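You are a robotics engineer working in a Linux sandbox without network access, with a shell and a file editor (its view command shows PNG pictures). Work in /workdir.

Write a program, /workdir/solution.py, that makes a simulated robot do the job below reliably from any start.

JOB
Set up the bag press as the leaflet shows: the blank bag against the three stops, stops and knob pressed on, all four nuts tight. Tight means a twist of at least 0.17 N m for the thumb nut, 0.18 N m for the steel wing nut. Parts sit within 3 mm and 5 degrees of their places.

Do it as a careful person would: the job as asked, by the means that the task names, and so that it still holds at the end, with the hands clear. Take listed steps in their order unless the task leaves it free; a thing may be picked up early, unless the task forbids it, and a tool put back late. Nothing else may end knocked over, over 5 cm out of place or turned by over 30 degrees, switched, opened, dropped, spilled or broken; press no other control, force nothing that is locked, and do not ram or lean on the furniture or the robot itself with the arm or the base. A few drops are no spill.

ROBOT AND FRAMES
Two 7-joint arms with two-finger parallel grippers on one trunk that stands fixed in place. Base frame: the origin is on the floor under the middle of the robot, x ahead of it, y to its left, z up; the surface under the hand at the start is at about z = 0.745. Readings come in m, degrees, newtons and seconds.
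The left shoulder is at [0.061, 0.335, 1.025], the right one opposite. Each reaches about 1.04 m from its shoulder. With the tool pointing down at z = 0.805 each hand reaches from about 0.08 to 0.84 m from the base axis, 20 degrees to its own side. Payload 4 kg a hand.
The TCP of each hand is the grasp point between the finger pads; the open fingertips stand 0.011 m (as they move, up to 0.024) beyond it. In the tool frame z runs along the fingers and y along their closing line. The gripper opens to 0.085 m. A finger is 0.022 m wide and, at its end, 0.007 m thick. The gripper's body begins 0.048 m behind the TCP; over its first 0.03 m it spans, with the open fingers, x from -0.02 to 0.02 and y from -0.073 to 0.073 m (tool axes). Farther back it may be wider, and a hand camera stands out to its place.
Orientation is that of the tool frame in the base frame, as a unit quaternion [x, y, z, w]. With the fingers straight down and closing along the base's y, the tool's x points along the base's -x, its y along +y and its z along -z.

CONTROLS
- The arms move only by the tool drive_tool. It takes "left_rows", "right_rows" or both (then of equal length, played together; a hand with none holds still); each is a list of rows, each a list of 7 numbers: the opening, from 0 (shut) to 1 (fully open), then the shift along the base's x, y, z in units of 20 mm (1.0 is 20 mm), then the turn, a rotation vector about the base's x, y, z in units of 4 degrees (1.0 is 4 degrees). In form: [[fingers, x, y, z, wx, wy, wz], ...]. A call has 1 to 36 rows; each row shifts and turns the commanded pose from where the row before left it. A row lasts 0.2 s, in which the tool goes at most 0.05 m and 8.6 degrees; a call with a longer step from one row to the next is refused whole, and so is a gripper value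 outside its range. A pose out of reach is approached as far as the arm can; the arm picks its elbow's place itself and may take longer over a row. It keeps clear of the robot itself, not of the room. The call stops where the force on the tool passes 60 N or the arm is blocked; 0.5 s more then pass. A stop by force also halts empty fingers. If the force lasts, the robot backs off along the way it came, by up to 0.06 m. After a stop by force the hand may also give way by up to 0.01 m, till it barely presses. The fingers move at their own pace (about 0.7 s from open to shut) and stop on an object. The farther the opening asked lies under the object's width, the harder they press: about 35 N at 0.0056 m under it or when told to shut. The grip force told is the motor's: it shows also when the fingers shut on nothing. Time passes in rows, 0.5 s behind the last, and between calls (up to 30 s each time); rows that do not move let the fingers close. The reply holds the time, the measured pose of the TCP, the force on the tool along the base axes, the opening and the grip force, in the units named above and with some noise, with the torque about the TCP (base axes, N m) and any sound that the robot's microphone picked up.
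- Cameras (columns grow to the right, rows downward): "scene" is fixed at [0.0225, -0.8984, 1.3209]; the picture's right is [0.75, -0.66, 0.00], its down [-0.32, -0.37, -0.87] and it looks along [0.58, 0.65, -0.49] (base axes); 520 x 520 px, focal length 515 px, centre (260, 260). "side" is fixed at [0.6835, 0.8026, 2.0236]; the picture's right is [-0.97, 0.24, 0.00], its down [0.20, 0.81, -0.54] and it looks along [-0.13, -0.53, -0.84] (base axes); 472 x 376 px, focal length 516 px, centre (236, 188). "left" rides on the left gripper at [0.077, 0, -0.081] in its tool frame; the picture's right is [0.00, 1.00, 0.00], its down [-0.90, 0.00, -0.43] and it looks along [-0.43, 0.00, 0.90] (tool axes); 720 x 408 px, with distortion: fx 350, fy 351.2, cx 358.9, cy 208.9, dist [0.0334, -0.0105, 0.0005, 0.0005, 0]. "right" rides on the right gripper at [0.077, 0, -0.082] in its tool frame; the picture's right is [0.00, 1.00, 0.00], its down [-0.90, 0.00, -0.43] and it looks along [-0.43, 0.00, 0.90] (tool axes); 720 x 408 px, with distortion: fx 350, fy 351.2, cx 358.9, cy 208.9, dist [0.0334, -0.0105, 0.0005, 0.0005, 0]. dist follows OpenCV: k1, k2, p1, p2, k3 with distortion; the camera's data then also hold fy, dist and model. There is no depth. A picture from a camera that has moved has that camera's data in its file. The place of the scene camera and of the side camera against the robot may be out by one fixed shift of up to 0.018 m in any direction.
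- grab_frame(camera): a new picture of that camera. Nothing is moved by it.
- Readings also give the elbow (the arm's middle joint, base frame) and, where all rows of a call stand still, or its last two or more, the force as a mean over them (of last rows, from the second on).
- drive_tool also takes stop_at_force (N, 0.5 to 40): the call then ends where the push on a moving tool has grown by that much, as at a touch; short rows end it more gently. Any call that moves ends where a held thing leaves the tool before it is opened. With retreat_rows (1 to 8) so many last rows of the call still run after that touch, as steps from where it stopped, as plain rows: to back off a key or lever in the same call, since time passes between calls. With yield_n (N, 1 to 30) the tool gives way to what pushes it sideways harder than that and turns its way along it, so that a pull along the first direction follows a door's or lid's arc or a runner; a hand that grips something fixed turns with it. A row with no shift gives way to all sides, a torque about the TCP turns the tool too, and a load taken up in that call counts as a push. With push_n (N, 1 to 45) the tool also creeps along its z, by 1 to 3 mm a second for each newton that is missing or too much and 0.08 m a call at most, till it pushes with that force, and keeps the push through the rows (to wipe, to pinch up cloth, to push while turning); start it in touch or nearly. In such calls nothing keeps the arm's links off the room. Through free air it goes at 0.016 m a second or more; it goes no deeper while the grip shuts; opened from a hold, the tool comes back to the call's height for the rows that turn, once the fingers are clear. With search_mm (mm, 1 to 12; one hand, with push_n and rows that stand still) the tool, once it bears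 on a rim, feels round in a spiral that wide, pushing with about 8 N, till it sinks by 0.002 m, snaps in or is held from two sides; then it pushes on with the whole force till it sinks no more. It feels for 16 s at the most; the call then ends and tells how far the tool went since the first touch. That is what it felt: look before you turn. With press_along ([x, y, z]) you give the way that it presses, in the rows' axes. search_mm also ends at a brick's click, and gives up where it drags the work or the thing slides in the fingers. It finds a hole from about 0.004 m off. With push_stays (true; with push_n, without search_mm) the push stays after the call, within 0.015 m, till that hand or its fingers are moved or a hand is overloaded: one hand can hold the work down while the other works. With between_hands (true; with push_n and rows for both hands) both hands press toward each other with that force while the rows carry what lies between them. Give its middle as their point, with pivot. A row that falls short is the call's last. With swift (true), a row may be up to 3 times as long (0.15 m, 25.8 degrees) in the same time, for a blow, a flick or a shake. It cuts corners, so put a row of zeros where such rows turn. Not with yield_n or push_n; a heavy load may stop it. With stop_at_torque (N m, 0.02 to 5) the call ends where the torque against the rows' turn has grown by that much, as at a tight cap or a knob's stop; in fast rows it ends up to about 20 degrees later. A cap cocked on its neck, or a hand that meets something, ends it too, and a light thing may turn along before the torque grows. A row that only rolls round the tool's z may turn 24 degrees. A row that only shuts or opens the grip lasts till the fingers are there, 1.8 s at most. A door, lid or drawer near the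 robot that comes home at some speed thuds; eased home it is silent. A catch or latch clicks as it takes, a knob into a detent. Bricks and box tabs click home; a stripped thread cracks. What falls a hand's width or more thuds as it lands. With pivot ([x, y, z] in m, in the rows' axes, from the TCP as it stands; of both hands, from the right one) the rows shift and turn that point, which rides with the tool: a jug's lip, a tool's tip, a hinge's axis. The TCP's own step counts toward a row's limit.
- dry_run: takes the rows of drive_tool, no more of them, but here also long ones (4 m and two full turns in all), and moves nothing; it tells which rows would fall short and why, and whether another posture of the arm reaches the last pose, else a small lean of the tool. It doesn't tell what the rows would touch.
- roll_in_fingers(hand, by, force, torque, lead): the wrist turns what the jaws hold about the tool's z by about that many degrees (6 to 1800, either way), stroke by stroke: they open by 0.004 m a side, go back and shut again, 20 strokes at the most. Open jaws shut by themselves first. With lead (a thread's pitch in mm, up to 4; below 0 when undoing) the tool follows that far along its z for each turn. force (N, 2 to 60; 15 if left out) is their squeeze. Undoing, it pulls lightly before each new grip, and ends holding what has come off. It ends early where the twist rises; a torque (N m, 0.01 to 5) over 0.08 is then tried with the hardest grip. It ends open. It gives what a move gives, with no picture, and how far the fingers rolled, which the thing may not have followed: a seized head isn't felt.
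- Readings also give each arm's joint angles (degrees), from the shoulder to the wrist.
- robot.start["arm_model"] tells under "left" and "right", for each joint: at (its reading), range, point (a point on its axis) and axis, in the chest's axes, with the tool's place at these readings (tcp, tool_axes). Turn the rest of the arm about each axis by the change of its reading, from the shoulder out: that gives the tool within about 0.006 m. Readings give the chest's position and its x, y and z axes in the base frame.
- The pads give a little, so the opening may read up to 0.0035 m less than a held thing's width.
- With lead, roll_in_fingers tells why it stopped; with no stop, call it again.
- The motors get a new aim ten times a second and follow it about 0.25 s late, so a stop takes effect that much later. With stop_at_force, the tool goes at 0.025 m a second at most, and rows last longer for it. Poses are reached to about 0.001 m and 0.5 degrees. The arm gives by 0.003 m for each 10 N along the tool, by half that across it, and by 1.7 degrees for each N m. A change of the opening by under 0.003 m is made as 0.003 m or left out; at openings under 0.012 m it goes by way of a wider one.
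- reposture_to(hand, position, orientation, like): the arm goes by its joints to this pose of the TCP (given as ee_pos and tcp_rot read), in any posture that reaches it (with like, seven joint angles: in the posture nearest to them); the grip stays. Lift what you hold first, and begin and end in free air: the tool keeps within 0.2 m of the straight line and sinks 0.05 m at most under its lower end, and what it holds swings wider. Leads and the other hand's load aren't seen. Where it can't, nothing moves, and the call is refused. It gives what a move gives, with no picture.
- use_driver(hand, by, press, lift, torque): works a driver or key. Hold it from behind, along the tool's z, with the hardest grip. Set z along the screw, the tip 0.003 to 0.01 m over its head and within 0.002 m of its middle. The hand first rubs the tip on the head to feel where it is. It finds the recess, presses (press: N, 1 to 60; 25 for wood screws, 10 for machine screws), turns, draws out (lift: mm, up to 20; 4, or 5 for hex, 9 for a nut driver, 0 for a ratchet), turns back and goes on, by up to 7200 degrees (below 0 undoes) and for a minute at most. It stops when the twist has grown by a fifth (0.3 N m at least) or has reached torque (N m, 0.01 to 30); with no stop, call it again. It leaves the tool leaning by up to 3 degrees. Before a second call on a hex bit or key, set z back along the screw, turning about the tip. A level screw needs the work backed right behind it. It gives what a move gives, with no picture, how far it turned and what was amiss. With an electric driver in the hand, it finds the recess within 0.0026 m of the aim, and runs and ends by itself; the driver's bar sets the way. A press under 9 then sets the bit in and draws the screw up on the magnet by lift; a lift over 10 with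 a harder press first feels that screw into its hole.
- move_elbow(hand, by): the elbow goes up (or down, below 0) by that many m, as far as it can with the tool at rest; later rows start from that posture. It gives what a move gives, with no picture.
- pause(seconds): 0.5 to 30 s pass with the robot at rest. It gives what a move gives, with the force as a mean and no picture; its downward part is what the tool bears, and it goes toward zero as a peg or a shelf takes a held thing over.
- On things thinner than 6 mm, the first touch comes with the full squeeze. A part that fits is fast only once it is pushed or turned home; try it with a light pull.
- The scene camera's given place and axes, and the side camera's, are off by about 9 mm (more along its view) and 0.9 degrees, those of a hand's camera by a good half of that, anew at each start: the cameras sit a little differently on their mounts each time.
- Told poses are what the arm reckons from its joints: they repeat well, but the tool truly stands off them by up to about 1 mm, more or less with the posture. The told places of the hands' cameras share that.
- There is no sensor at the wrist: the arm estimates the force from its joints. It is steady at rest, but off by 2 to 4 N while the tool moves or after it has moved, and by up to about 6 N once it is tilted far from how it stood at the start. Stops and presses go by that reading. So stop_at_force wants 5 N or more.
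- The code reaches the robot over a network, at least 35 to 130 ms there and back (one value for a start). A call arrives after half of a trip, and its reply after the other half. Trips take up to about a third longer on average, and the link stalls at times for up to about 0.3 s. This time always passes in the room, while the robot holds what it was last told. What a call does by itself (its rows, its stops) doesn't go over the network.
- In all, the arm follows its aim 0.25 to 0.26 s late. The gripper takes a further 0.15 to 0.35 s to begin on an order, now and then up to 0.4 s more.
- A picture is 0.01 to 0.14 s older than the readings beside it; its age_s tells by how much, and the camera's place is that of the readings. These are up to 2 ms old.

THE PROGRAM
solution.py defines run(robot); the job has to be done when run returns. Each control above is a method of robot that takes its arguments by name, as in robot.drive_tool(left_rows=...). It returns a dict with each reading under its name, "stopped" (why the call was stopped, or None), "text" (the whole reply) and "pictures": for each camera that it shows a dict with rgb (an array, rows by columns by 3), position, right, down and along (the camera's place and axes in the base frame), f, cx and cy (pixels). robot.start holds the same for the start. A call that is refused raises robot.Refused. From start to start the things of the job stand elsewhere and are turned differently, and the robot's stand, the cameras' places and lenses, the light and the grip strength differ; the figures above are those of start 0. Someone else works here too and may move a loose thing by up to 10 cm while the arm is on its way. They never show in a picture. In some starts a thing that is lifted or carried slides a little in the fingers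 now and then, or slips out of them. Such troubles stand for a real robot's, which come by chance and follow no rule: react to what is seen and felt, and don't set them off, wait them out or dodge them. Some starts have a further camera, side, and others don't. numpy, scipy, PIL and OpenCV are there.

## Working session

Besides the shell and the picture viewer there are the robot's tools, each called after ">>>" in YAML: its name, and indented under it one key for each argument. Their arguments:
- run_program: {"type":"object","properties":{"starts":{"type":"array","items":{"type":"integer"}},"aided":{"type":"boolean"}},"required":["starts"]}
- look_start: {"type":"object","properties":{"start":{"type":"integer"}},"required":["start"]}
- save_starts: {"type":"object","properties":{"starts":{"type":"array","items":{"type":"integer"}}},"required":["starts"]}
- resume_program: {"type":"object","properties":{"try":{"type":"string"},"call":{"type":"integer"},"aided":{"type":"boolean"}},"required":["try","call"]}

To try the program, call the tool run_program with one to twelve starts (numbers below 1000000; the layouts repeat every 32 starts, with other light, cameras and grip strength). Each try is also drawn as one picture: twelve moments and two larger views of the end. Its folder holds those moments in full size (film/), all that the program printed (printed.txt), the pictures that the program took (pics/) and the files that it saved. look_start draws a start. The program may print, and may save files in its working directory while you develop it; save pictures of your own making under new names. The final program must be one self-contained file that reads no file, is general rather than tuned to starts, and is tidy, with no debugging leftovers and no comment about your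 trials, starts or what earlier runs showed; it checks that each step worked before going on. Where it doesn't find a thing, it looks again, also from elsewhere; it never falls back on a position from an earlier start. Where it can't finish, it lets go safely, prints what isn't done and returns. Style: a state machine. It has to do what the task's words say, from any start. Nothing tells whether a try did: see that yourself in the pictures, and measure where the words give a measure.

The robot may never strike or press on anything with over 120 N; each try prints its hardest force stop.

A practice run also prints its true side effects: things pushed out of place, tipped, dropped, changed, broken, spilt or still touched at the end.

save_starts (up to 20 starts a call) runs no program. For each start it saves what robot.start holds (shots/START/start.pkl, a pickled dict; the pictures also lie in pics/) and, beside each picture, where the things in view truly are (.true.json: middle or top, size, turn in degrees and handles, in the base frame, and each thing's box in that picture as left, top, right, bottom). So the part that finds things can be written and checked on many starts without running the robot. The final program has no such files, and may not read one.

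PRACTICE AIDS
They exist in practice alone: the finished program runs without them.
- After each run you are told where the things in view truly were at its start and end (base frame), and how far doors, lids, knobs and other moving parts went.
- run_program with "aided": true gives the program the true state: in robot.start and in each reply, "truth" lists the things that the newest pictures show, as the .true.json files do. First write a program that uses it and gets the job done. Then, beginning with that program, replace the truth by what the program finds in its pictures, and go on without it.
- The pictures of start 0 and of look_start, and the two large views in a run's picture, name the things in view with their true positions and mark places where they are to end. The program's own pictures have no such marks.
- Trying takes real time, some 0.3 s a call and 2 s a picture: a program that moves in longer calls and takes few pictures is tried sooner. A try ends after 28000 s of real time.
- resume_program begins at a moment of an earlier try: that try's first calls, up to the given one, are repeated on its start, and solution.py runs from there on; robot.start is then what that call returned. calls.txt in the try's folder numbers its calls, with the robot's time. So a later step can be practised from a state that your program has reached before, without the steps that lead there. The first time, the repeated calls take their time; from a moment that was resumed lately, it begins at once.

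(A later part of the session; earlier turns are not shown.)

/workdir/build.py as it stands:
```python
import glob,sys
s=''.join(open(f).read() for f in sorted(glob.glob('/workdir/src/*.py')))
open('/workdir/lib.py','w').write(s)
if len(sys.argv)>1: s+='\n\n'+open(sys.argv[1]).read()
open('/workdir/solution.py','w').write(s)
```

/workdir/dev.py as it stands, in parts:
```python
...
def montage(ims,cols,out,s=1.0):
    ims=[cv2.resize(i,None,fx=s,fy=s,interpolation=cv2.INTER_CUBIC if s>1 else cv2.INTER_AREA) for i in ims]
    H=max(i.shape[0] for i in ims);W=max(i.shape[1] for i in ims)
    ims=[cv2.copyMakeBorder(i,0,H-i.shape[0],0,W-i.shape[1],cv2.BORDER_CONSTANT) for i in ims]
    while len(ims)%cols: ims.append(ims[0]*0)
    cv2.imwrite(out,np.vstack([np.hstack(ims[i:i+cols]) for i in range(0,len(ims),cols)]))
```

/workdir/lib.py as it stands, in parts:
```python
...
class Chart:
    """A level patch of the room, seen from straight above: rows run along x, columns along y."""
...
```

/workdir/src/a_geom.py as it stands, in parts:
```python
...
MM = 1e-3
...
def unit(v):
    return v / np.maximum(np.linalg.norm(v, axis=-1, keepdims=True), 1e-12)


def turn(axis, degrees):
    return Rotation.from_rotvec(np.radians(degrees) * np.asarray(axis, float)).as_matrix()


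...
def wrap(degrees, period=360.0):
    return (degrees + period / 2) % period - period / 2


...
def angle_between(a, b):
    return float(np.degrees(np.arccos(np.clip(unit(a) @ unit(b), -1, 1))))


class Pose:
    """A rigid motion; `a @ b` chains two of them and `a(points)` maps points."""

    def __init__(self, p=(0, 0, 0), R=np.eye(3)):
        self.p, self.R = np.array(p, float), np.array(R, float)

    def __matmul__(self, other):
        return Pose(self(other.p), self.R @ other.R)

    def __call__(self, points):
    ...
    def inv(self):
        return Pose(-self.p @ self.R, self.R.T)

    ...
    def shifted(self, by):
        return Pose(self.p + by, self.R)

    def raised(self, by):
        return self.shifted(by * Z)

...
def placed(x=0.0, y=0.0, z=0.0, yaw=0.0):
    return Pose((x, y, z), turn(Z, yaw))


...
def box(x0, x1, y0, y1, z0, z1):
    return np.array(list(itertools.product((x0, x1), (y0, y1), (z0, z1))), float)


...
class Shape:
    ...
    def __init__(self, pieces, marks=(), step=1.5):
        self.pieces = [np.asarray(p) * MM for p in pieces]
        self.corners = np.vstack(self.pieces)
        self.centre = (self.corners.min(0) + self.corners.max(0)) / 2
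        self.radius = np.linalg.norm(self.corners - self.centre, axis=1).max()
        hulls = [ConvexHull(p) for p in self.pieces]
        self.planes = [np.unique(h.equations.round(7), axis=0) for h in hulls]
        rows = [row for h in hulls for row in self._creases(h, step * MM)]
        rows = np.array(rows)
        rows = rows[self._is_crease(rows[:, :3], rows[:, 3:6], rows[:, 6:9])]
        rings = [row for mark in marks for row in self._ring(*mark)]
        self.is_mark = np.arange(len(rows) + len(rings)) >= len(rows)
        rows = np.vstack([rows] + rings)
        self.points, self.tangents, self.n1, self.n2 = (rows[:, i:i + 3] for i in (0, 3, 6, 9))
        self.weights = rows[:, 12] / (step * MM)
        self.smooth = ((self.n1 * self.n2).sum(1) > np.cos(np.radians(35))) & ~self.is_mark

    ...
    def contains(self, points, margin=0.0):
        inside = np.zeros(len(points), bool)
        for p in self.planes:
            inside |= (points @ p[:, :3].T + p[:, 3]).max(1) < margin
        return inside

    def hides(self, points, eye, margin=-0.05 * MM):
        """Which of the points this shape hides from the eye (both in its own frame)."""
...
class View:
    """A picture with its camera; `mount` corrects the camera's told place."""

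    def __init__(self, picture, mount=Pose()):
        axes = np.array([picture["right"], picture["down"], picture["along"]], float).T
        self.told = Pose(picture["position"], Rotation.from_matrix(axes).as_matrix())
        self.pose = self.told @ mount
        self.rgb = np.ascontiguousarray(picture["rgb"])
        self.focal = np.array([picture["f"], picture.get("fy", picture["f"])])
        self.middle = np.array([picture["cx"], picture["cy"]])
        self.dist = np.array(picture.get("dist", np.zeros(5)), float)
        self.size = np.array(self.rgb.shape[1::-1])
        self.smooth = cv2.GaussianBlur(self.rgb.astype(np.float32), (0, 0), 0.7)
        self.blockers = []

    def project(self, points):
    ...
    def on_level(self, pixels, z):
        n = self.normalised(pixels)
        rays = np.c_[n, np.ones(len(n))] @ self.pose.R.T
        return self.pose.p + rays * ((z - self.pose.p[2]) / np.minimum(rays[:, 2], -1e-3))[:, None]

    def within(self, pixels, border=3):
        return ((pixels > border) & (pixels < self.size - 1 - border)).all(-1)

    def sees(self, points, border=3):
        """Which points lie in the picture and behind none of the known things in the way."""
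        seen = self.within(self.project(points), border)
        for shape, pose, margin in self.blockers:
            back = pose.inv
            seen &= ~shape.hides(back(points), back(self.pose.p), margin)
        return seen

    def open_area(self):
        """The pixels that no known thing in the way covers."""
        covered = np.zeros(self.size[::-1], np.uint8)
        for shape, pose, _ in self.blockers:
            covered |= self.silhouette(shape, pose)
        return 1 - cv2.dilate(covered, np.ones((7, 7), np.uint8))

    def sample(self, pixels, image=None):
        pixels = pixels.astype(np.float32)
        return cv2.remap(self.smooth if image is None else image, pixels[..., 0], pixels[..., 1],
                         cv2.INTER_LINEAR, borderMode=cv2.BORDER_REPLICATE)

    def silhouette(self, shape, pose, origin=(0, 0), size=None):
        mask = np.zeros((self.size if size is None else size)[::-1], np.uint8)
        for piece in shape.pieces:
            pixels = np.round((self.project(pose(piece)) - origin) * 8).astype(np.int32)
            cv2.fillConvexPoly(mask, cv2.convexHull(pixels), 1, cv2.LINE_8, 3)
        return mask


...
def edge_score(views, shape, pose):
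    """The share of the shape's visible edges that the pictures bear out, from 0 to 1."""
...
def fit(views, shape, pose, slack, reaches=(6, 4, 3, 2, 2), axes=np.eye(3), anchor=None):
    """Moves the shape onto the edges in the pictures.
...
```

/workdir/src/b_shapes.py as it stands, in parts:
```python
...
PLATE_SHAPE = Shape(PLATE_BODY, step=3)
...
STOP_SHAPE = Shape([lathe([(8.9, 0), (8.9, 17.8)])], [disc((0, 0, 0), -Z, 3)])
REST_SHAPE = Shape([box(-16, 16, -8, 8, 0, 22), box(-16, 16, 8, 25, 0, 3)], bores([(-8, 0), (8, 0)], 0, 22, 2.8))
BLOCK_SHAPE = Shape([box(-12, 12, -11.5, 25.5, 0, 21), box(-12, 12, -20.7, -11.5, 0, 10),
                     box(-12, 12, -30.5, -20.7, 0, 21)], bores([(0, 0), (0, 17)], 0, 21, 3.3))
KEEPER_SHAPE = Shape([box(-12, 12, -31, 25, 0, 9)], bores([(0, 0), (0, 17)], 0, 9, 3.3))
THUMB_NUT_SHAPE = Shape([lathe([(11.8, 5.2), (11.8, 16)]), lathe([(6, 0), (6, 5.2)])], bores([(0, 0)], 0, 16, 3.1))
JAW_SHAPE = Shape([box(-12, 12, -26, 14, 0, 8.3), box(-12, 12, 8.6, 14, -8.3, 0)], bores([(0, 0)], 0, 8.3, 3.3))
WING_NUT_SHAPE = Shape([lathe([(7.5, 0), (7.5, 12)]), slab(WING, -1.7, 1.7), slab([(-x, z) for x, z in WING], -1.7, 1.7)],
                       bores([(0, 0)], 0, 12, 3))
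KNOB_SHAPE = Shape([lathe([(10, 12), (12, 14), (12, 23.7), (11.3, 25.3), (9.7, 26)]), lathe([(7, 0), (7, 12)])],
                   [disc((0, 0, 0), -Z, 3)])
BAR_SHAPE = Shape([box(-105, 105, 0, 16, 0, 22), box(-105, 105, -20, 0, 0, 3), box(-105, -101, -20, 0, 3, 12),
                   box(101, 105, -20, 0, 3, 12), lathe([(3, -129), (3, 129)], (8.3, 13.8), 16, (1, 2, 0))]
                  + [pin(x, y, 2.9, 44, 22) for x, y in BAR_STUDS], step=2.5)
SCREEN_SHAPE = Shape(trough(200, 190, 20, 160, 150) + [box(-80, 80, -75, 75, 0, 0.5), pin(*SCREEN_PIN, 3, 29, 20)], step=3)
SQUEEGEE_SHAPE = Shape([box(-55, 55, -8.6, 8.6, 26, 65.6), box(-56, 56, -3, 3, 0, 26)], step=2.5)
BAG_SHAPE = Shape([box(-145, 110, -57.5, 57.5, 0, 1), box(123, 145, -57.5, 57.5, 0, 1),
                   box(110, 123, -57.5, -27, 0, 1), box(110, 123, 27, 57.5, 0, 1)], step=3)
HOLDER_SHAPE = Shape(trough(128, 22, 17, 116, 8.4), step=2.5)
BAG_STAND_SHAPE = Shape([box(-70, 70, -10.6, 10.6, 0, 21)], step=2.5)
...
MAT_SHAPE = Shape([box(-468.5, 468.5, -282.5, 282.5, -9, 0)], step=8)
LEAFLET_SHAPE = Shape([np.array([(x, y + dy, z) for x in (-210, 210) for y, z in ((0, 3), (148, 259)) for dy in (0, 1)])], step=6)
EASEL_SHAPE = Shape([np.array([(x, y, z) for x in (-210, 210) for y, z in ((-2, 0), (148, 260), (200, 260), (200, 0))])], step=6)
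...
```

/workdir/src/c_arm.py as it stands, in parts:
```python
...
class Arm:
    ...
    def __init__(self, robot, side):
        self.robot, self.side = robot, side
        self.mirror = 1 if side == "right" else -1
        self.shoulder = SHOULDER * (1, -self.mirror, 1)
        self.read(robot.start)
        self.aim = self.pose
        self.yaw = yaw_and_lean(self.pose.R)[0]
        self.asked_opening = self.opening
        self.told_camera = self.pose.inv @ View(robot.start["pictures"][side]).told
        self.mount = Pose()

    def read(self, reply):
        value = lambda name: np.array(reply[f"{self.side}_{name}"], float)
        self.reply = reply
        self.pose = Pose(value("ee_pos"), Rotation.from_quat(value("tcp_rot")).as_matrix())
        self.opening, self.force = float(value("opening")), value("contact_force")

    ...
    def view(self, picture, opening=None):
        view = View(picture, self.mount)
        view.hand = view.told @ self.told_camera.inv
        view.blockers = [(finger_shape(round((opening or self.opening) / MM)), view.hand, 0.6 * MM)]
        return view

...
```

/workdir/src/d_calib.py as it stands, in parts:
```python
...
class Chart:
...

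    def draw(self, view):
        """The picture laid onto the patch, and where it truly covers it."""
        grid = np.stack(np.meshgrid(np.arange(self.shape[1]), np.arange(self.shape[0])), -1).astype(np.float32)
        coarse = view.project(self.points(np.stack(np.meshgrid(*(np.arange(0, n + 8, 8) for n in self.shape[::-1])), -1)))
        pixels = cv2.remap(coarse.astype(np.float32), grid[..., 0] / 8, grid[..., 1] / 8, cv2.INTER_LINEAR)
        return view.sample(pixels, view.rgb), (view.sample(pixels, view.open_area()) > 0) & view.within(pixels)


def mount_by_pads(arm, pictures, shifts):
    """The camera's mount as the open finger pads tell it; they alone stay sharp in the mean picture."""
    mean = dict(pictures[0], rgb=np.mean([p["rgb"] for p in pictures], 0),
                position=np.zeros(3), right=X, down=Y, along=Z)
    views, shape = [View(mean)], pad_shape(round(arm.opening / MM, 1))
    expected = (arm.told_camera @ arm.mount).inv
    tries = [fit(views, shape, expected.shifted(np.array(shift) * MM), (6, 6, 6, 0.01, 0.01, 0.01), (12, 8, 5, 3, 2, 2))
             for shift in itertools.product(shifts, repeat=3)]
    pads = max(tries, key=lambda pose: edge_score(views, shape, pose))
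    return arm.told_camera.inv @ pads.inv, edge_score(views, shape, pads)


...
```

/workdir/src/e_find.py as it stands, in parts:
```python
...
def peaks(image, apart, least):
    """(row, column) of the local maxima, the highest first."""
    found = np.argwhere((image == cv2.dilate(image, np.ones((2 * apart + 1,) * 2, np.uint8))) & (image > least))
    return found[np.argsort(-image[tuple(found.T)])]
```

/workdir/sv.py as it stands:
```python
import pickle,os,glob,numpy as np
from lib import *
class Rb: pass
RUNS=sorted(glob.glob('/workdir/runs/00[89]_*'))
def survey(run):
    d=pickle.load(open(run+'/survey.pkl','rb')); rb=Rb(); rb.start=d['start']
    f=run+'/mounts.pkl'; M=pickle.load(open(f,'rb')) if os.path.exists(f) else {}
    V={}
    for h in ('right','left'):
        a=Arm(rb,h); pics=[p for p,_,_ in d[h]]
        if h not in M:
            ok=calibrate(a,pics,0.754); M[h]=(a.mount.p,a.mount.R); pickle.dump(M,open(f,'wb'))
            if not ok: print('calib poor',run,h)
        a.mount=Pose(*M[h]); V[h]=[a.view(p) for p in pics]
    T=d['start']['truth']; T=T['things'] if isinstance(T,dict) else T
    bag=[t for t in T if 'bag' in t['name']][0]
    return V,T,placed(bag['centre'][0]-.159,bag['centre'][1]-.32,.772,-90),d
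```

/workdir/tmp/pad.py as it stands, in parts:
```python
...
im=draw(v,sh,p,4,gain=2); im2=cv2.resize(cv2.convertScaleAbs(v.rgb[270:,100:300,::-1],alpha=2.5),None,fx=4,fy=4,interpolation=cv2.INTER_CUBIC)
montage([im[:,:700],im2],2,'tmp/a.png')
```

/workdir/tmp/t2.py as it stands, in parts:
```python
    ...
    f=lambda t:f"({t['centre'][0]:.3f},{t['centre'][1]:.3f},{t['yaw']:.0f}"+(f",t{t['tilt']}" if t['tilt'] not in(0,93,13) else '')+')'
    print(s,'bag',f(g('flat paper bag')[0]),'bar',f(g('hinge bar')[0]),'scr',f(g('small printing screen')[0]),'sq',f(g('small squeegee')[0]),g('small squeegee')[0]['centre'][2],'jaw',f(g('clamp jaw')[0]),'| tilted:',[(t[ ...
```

```bash
cd /workdir && python3 - <<'E'
s=open('/workdir/src/a_geom.py').read()
s=s.replace('''        self.corners = np.vstack(self.pieces)
''','''        self.marks = marks
        self.corners = np.vstack(self.pieces)
''')
s=s.replace('''class Pose:
''','''def ramp(value, low, high):
    return np.clip((value - low) / (high - low), 0, 1)


class Pose:
''',1)
s=s.replace('''    def __init__(self, picture, mount=Pose()):''','''    def __init__(self, picture, mount=Pose(), grey=np.ones(3)):''')
s=s.replace('''"""A picture with its camera; `mount` corrects the camera's told place."""''','''"""A picture with its camera; `mount` corrects the camera's told place and `grey` its colour cast."""''')
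s=s.replace('''        self.blockers = []
''','''        self.grey = grey
        self.blockers = []
''')
s=s.replace('''    def silhouette(self''','''    @functools.cached_property
    def tones(self):
        """For each of the things' colours, how much each pixel looks like it."""
        r, g, b = (self.smooth / self.grey + 6).astype(np.float32).transpose(2, 0, 1)
        top, low = np.maximum(np.maximum(r, g), b), np.minimum(np.minimum(r, g), b)
        around = cv2.medianBlur(self.rgb[::4, ::4].copy(), 21) / self.grey + 6
        around = cv2.resize(around.astype(np.float32), tuple(self.size))
        lift = top / around.max(2)
        plain = ramp(low / top, 0.74, 0.86)
        on_colour = ramp(around.min(2) / around.max(2), 0.85, 0.72)
        light = plain * np.maximum(ramp(lift, 1.06, 1.2), on_colour * ramp(lift, 0.7, 0.9))
        dark = ramp(low / top, 0.66, 0.8) * ramp(lift, 0.78, 0.62)
        return {"yellow": ramp((np.minimum(r, g) - b) / top, 0.3, 0.42),
                "orange": ramp((r - b) / r, 0.58, 0.7) * ramp((r - g) / r, 0.2, 0.3) * ramp((g - b) / r, 0.1, 0.2),
                "red": ramp((r - g) / r, 0.27, 0.38) * ramp((g - b) / r, 0.2, 0.1),
                "green": ramp((g - r) / g, 0.08, 0.18),
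                "blue": ramp((b - r) / b, 0.16, 0.3) * ramp((b - g) / b, 0.02, 0.1),
                "wood": ramp((r - b) / r, 0.12, 0.24) * ramp((r - g) / r, 0.02, 0.08),
                "black": dark, "white": light, "steel": np.maximum(light, 0.7 * dark), "plain": plain}

    def silhouette(self''')
open('/workdir/src/a_geom.py','w').write(s)
s=open('/workdir/src/c_arm.py').read()
s=s.replace("View(picture, self.mount)","View(picture, self.mount, self.grey)").replace("        self.mount = Pose()\n","        self.mount, self.grey = Pose(), np.ones(3)\n")
open('/workdir/src/c_arm.py','w').write(s)
E
cat > src/b_things.py <<'E'


# ---------------------------------------------------------------- kinds of things

ROUND = np.arange(0, 360, 15)


class Kind:
    """A kind of thing: its shape, its pieces' colours, and the turns about z after which it is the same."""

    def __init__(self, name, shape, tones, same=(0,)):
        self.name, self.shape, self.same = name, shape, same
        self.tone = tones[0]
        self.spots = [(tone, *self._face_spots(piece))
                      for tone, piece in zip(itertools.chain(tones, itertools.repeat(tones[-1])), shape.pieces) if tone]

    def _face_spots(self, piece):
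        """Points spread over a piece's bare faces, with their normals."""
        hull, random = ConvexHull(piece), np.random.default_rng(0)
        a, b, c = piece[hull.simplices].transpose(1, 0, 2)
        area = np.linalg.norm(np.cross(b - a, c - a), axis=1)
        face = random.choice(len(area), int(np.clip(area.sum() / (8 * MM) ** 2, 6, 80)), p=area / area.sum())
        points = np.einsum("nk,nkd->nd", random.dirichlet((1, 1, 1), len(face)), piece[hull.simplices[face]])
        normals = hull.equations[face, :3]
        bare = ~self.shape.contains(points + 0.2 * MM * normals)
        for centre, _, radius in self.shape.marks:
            bare &= np.linalg.norm(points - centre, axis=1) > radius + MM
        return points[bare], normals[bare]

    @functools.cached_property
    def restings(self):
        """The poses in which it stays lying on the level z = 0, its middle over the origin; upright comes first."""
        low, high = self.shape.corners.min(0), self.shape.corners.max(0)
        inside = low + (high - low) * np.random.default_rng(0).random((4000, 3))
        mass = inside[self.shape.contains(inside)].mean(0)
        hull, found = ConvexHull(self.shape.corners), []
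        for plane in sorted(np.unique(hull.equations.round(6), axis=0), key=lambda plane: plane[2]):
            down = plane[:3]
            R = Rotation.align_vectors([-Z], [down])[0].as_matrix()
            corners = (self.shape.corners - mass) @ R.T
            foot = corners[corners[:, 2] < corners[:, 2].min() + 0.05 * MM]
            margin = -ConvexHull(foot[:, :2], qhull_options="QJ").equations[:, 2].max()
            known = any(angle_between(turn(Z, a) @ down, -pose.R[2]) < 9 for a in self.same for pose in found)
            if margin > -0.05 * foot[0, 2] and not known:
                found.append(Pose(np.r_[-(R @ self.shape.centre)[:2], -(self.shape.corners @ R[2]).min()], R))
        return found


PLATE = Kind("plate", PLATE_SHAPE, ["green", "wood"])
MAT = Kind("mat", MAT_SHAPE, ["plain"])
LEAFLET = Kind("leaflet", LEAFLET_SHAPE, ["plain"])
HOLDER = Kind("holder", HOLDER_SHAPE, ["wood"])
BAG_STAND = Kind("bag's stand", BAG_STAND_SHAPE, ["wood"])
STOP = Kind("stop", STOP_SHAPE, ["yellow"], ROUND)
REST = Kind("rest", REST_SHAPE, ["white"])
BLOCK = Kind("hinge block", BLOCK_SHAPE, ["blue"])
BAR = Kind("hinge bar", BAR_SHAPE, ["plain"])
KEEPER = Kind("keeper", KEEPER_SHAPE, ["black"])
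THUMB_NUT = Kind("thumb nut", THUMB_NUT_SHAPE, ["yellow"], ROUND)
BAG = Kind("bag", BAG_SHAPE, ["plain"])
SCREEN = Kind("screen", SCREEN_SHAPE, ["wood"] * 4 + ["green", None])
JAW = Kind("jaw", JAW_SHAPE, ["red"])
WING_NUT = Kind("wing nut", WING_NUT_SHAPE, ["steel"], (0, 180))
KNOB = Kind("knob", KNOB_SHAPE, ["black"], ROUND)
SQUEEGEE = Kind("squeegee", SQUEEGEE_SHAPE, ["wood", "orange"], (0, 180))
SMALL_KINDS = [STOP, REST, BLOCK, KEEPER, THUMB_NUT, JAW, WING_NUT, KNOB]
E
cat >> src/e_find.py <<'E'


# ---------------------------------------------------------------- rating a supposed thing

def facing(view, shape, pose, points, normals):
    """Which of the shape's surface points the view shows well."""
    eye = pose.inv(view.pose.p)
    shown = (unit(eye - points) * normals).sum(1) > 0.3
    shown[shown] = view.sees(pose(points[shown])) & ~shape.hides(points[shown], eye)
    return shown


def colour_score(views, kind, pose):
    """The share of the thing's visible surface that has its colour."""
    likeness = [np.zeros(1)]
    for view in views:
        for tone, points, normals in kind.spots:
            shown = facing(view, kind.shape, pose, points, normals)
            if shown.any():
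                likeness.append(view.sample(view.project(pose(points[shown]))[None], view.tones[tone])[0])
    return np.concatenate(likeness).mean()


def hole_score(views, shape, pose):
    """From 1 where the holes that should show do so, to -1 where they don't."""
    votes = []
    for view in views:
        for centre, normal, radius in shape.marks:
            if facing(view, shape, pose, centre[None], normal[None])[0]:
                u = unit(np.cross(normal, (0.6, 0.7, 0.4)))
                ring = np.array([turn(normal, a) @ u for a in range(0, 360, 45)]) * radius
                inner, outer = view.sample(view.project(pose(centre + [0.45 * ring, 1.55 * ring]))).sum(2) + 30
                votes.append(2 * ramp(np.median(outer) / inner.mean(), 1.05, 1.35) - 1)
    return sum(votes) / (len(votes) + 1)


def rate(views, kind, pose):
    """How well the pictures bear out that the thing is at this pose; about 1 where it is."""
    return (edge_score(views, kind.shape, pose) + 0.4 * colour_score(views, kind, pose)
            + 0.15 * hole_score(views, kind.shape, pose))


# ---------------------------------------------------------------- finding small things by their colour

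def colour_patches(views, chart):
    """Places where a patch of a small part's colour and size shows: (tone, place) with the clearest first."""
    tones = sorted({kind.tone for kind in SMALL_KINDS})
    total, count = np.zeros((len(tones),) + chart.shape, np.float32), np.full(chart.shape, 1e-3, np.float32)
    for view in views:
        pixels, covered = chart.pixels(view)
        weight = covered * (0.25 / np.linalg.norm(chart.grid - view.pose.p, axis=2)) ** 4
        total += np.array([view.sample(pixels, view.tones[tone]) for tone in tones]) * weight
        count += weight
    found = []
    for tone, likeness in zip(tones, total / count):
        near, far = (cv2.GaussianBlur(likeness, (0, 0), size / chart.cell) for size in (7 * MM, 25 * MM))
        strength = near - far
        found += [(strength[row, column], tone, chart.grid[row, column]) for row, column in peaks(strength, round(0.012 / chart.cell), 0.14)]
    return [(tone, place) for _, tone, place in sorted(found, key=lambda patch: -patch[0])]


def nearest_views(views, place, count):
    """The nearest few views that show the place and its surroundings."""
    around = place + box(-15, 15, -15, 15, 0, 10) * MM
    showing = [view for view in views if view.sees(around).mean() > 0.8]
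    return sorted(showing, key=lambda view: np.linalg.norm(view.pose.p - place))[:count]


def silhouette_guesses(views, kind, place, restings):
    """For each way of resting, the turns and places at which the thing best covers its colour in the first view."""
    view = views[0]
    middle = view.project(place)
    half = int(view.focal[0] * (kind.shape.radius + 4 * MM) / ((place - view.pose.p) @ view.pose.R[:, 2]) * 1.2)
    roam = max(8, half // 2)
    origin = np.round(middle).astype(int) - half
    likeness = cv2.getRectSubPix((view.tones[kind.tone] - 0.4) * view.open_area(), (2 * (half + roam) + 1,) * 2, tuple(origin + half + 0.0))
    guesses = []
    for resting in restings:
        period = 360 // len(kind.same) if abs(resting.R[2, 2]) > 0.999 else 360
        tries = []
        for yaw in range(0, period, 15):
            pose = placed(*place[:2], 0, yaw) @ resting
            mask = view.silhouette(kind.shape, pose, origin, (2 * half + 1,) * 2).astype(np.float32)
            _, cover, _, corner = cv2.minMaxLoc(cv2.matchTemplate(likeness, mask, cv2.TM_CCORR))
            centre = pose(kind.shape.centre)
            moved = view.on_level(view.project(centre) + corner - roam, centre[2])[0]
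            tries.append((cover, pose.shifted(moved - centre)))
        covers = np.array([cover for cover, _ in tries])
        local = np.flatnonzero((covers >= np.roll(covers, 1)) & (covers >= np.roll(covers, -1)))
        guesses += [tries[i] for i in sorted(local, key=lambda i: -covers[i])[:4]]
    return sorted(guesses, key=lambda guess: -guess[0])


RESTING, FREE = (6, 6, 0.8, 1, 1, 15), (6, 6, 5, 15, 15, 15)


def identify(views, kinds, place, levels):
    """The kind and pose that best explain a patch of colour, with their rating."""
    views = nearest_views(views, place, 3)
    if not views:
        return 0, None, None
    guesses = [(cover, kind, pose) for kind in kinds for cover, pose in
               silhouette_guesses(views, kind, place, [resting.raised(z) for resting in kind.restings for z in levels])]
    most = max(cover for cover, _, _ in guesses)
    found = []
    for kind in kinds:
        for cover, _, pose in [guess for guess in guesses if guess[1] is kind and guess[0] > 0.6 * most][:16]:
            pose = fit(views[:2], kind.shape, pose, RESTING, (5, 3, 2))
            found.append((rate(views, kind, pose), kind, pose))
    found = sorted(found, key=lambda f: -f[0])[:5]
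    for score, kind, pose in found[:] if len(views) > 1 else []:
        pose = fit(views, kind.shape, pose, FREE, (5, 4, 3, 2, 2))
        found.append((rate(views, kind, pose) - 0.03, kind, pose))
    return max(found, key=lambda f: f[0], default=(0, None, None))
E
python3 - <<'E'
s=open('/workdir/src/d_calib.py').read()
a=s.index('    def draw(self, view):'); b=s.index('def mount_by_pads')
s=s[:a]+'''    @functools.cached_property
    def grid(self):
        return self.points(np.stack(np.meshgrid(np.arange(self.shape[1]), np.arange(self.shape[0])), -1))

    def pixels(self, view):
        """Each cell's place in the picture, and whether the picture shows it."""
        coarse = view.project(self.points(np.stack(np.meshgrid(*(np.arange(0, n + 8, 8) for n in self.shape[::-1])), -1)))
        columns, rows = np.meshgrid(*(np.arange(n, dtype=np.float32) / 8 for n in self.shape[::-1]))
        pixels = cv2.remap(coarse.astype(np.float32), columns, rows, cv2.INTER_LINEAR)
        return pixels, (view.sample(pixels, view.open_area()) > 0) & view.within(pixels)

    def draw(self, view):
        pixels, covered = self.pixels(view)
        return view.sample(pixels, view.rgb), covered


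'''+s[b:]
open('/workdir/src/d_calib.py','w').write(s)
s=open('/workdir/src/a_geom.py').read()
s=s.replace("mask = np.zeros((self.size if size is None else size)[::-1], np.uint8)","mask = np.zeros(tuple(self.size if size is None else size)[::-1], np.uint8)")
open('/workdir/src/a_geom.py','w').write(s)
E
python3 build.py; cat > tmp/t.py <<'E'
from sv import *
import time
from meas import draw,montage
for k in SMALL_KINDS+[SQUEEGEE,BAR,SCREEN]: print(k.name,[np.round(-r.R[2],2).tolist() for r in k.restings])
E
./py tmp/t.py
```

```text
stop [[-0.0, -0.0, -1.0], [-0.99, -0.13, -0.0], [0.0, -0.0, 1.0]]
rest [[-0.0, -0.0, -1.0], [-1.0, -0.0, -0.0], [-0.0, -1.0, -0.0], [1.0, -0.0, -0.0], [0.0, 0.75, 0.67], [0.0, -0.0, 1.0]]
hinge block [[-0.0, -0.0, -1.0], [-1.0, -0.0, -0.0], [-0.0, -1.0, -0.0], [0.0, 1.0, -0.0], [1.0, -0.0, -0.0], [0.0, -0.0, 1.0]]
keeper [[-0.0, -0.0, -1.0], [-1.0, -0.0, -0.0], [-0.0, -1.0, -0.0], [0.0, 1.0, -0.0], [1.0, -0.0, -0.0], [0.0, -0.0, 1.0]]
thumb nut [[-0.0, -0.0, -1.0], [-0.66, -0.09, -0.74], [-0.99, -0.13, -0.0], [0.0, -0.0, 1.0]]
jaw [[-0.0, -0.23, -0.97], [-1.0, -0.0, -0.0], [-0.0, -1.0, -0.0], [0.0, 1.0, -0.0], [1.0, -0.0, -0.0], [0.0, -0.0, 1.0]]
wing nut [[-0.0, -0.0, -1.0], [-0.76, -0.1, -0.64], [-0.76, 0.1, -0.64], [-0.13, -0.99, -0.0], [-0.13, 0.99, -0.0], [0.3, -0.95, -0.0], [0.3, 0.95, -0.0], [-0.88, -0.0, 0.48], [0.0, -0.0, 1.0]]
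knob [[-0.0, -0.0, -1.0], [-0.93, -0.12, -0.33], [-0.99, -0.13, -0.0], [0.0, -0.0, 1.0]]
squeegee [[-0.0, -0.0, -1.0], [-0.0, -1.0, -0.0], [-1.0, -0.0, 0.03], [0.0, -0.0, 1.0]]
hinge bar [[-0.0, -0.0, -1.0], [-0.0, -1.0, -0.0], [0.0, 1.0, -0.0], [-0.0, -0.77, 0.63]]
screen [[-0.0, -0.0, -1.0], [-1.0, -0.0, -0.0], [-0.0, -1.0, -0.0], [0.0, 1.0, -0.0], [1.0, -0.0, -0.0], [0.0, 0.05, 1.0]]
```

```bash
cd /workdir && cat > tmp/det.py <<'E'
from sv import *
import time,sys
from meas import draw,montage
NAMES={'screen rest':REST,'hinge block':BLOCK,'hinge keeper':KEEPER,'clamp jaw':JAW,'register stop':STOP,'thumb nut':THUMB_NUT}
ims=[]
for run in [r for r in RUNS if r[-2:] in sys.argv[1:] or len(sys.argv)<2]:
    V,T,P,d=survey(run); t=time.time(); R=V['right']
    mat=P@placed(.0004,.0972,-.018)
    spots=mat(np.c_[np.random.default_rng(0).uniform(-1,1,(500,2))*(.46,.28),np.zeros(500)])
    cols=np.vstack([v.sample(v.project(spots[v.sees(spots)])[None])[0] for v in R]); 
    g=np.median(cols/cols.mean(1,keepdims=True),0)
    for v in R: v.grey=g; v.blockers+= [(EASEL_SHAPE,P@placed(.0405,.1832,-.018),0)]
    ch=Chart(P.p+(-.22,-.6,0),P.p+(.38,.15,0),.762,.002)
    found=[]; pat=colour_patches(R,ch); t1=time.time()-t
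    for tone,place in pat:
        if any(np.linalg.norm((p(k.shape.centre)-place)[:2])<k.shape.radius*0.8 for s,k,p in found if s>0.8): continue
        q=mat.inv(place+box(-12,12,-12,12,0,0)*MM); inside=(np.abs(q[:,:2])<(.4685,.2825)).all(1)
        onplate=(np.abs(P.inv(place)[:2])<(.146,.15)).all()
        levels=[.772] if onplate else sorted({.754 if i else .745 for i in inside})
        s,k,p=identify(R,[k for k in SMALL_KINDS if k.tone==tone],place,levels)
        if k: found.append((s,k,p))
    found.sort(key=lambda f:-f[0]); print(run[-2:],np.round(g,2),len(pat),round(t1,1),round(time.time()-t,1))
    out=[]
    for s,k,p in found[:22]:
        c=p(k.shape.centre); m=[t for t in T if NAMES.get(t['name']) is k and np.linalg.norm(c-t['centre'])<.012]
        tag=''
        if m:
            dy=wrap(p.yaw-m[0]['yaw']) if len(k.same)==1 else 0
            tag='ok' if abs(p.tilt-m[0]['tilt'])<5 and abs(dy)<4 and np.linalg.norm(c-m[0]['centre'])<.0035 else f"BAD(dy{dy:.0f},tilt{p.tilt:.0f}/{m[0]['tilt']},{np.linalg.norm(c-m[0]['centre'])*1e3:.0f}mm)"
        elif k in (WING_NUT,KNOB): tag=str(np.round(-p.R[2],2))
        out.append(f'{k.name[-5:]} {s:.2f} {tag}')
        if not tag=='ok' and s>.6:
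            im=draw(nearest_views(R,c,1)[0],k.shape,p,150); cv2.putText(im,f'{run[-2:]} {k.name[-5:]} {s:.2f}',(0,12),0,.45,(255,0,0)); ims.append(im)
    print('   ','; '.join(out))
montage(ims[:100],10,'tmp/a.png')
E
./py tmp/det.py 32 39 36 51
```

```text
36 [1.07 1.02 0.91] 119 0.5 33.3Traceback (most recent call last):
  File "/workdir/tmp/det.py", line 33, in <module>
    im=draw(nearest_views(R,c,1)[0],k.shape,p,150); cv2.putText(im,f'{run[-2:]} {k.name[-5:]} {s:.2f}',(0,12),0,.45,(255,0,0)); ims.append(im)
            ~~~~~~~~~~~~~~~~~~~~^^^
IndexError: list index out of range
```

View /workdir/tmp/a.png

```text
The path /workdir/tmp/a.png does not exist. Please provide a valid path.
```

```bash
cd /workdir && cat > tmp/t.py <<'E'
from sv import *
from dev import montage
ims=[]
for run,i in (('runs/008_start36',1),('runs/009_start32',6)):
    V,T,P,d=survey(run); R=V['right']
    mat=P@placed(.0004,.0972,-.018)
    spots=mat(np.c_[np.random.default_rng(0).uniform(-1,1,(500,2))*(.46,.28),np.zeros(500)])
    cols=np.vstack([v.sample(v.project(spots[v.sees(spots)])[None])[0] for v in R]); 
    v=R[i]; v.grey=np.median(cols/cols.mean(1,keepdims=True),0)
    t=v.tones
    ims+=[v.rgb[:,:,::-1],(np.dstack([t['blue'],t['yellow'],np.maximum(t['red'],t['yellow'])])*255).astype(np.uint8),(np.dstack([t['black'],t['white'],t['orange']])*255).astype(np.uint8)]
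montage(ims,3,'tmp/a.png',0.75)
E
./py tmp/t.py
```

```text
(no output)
```

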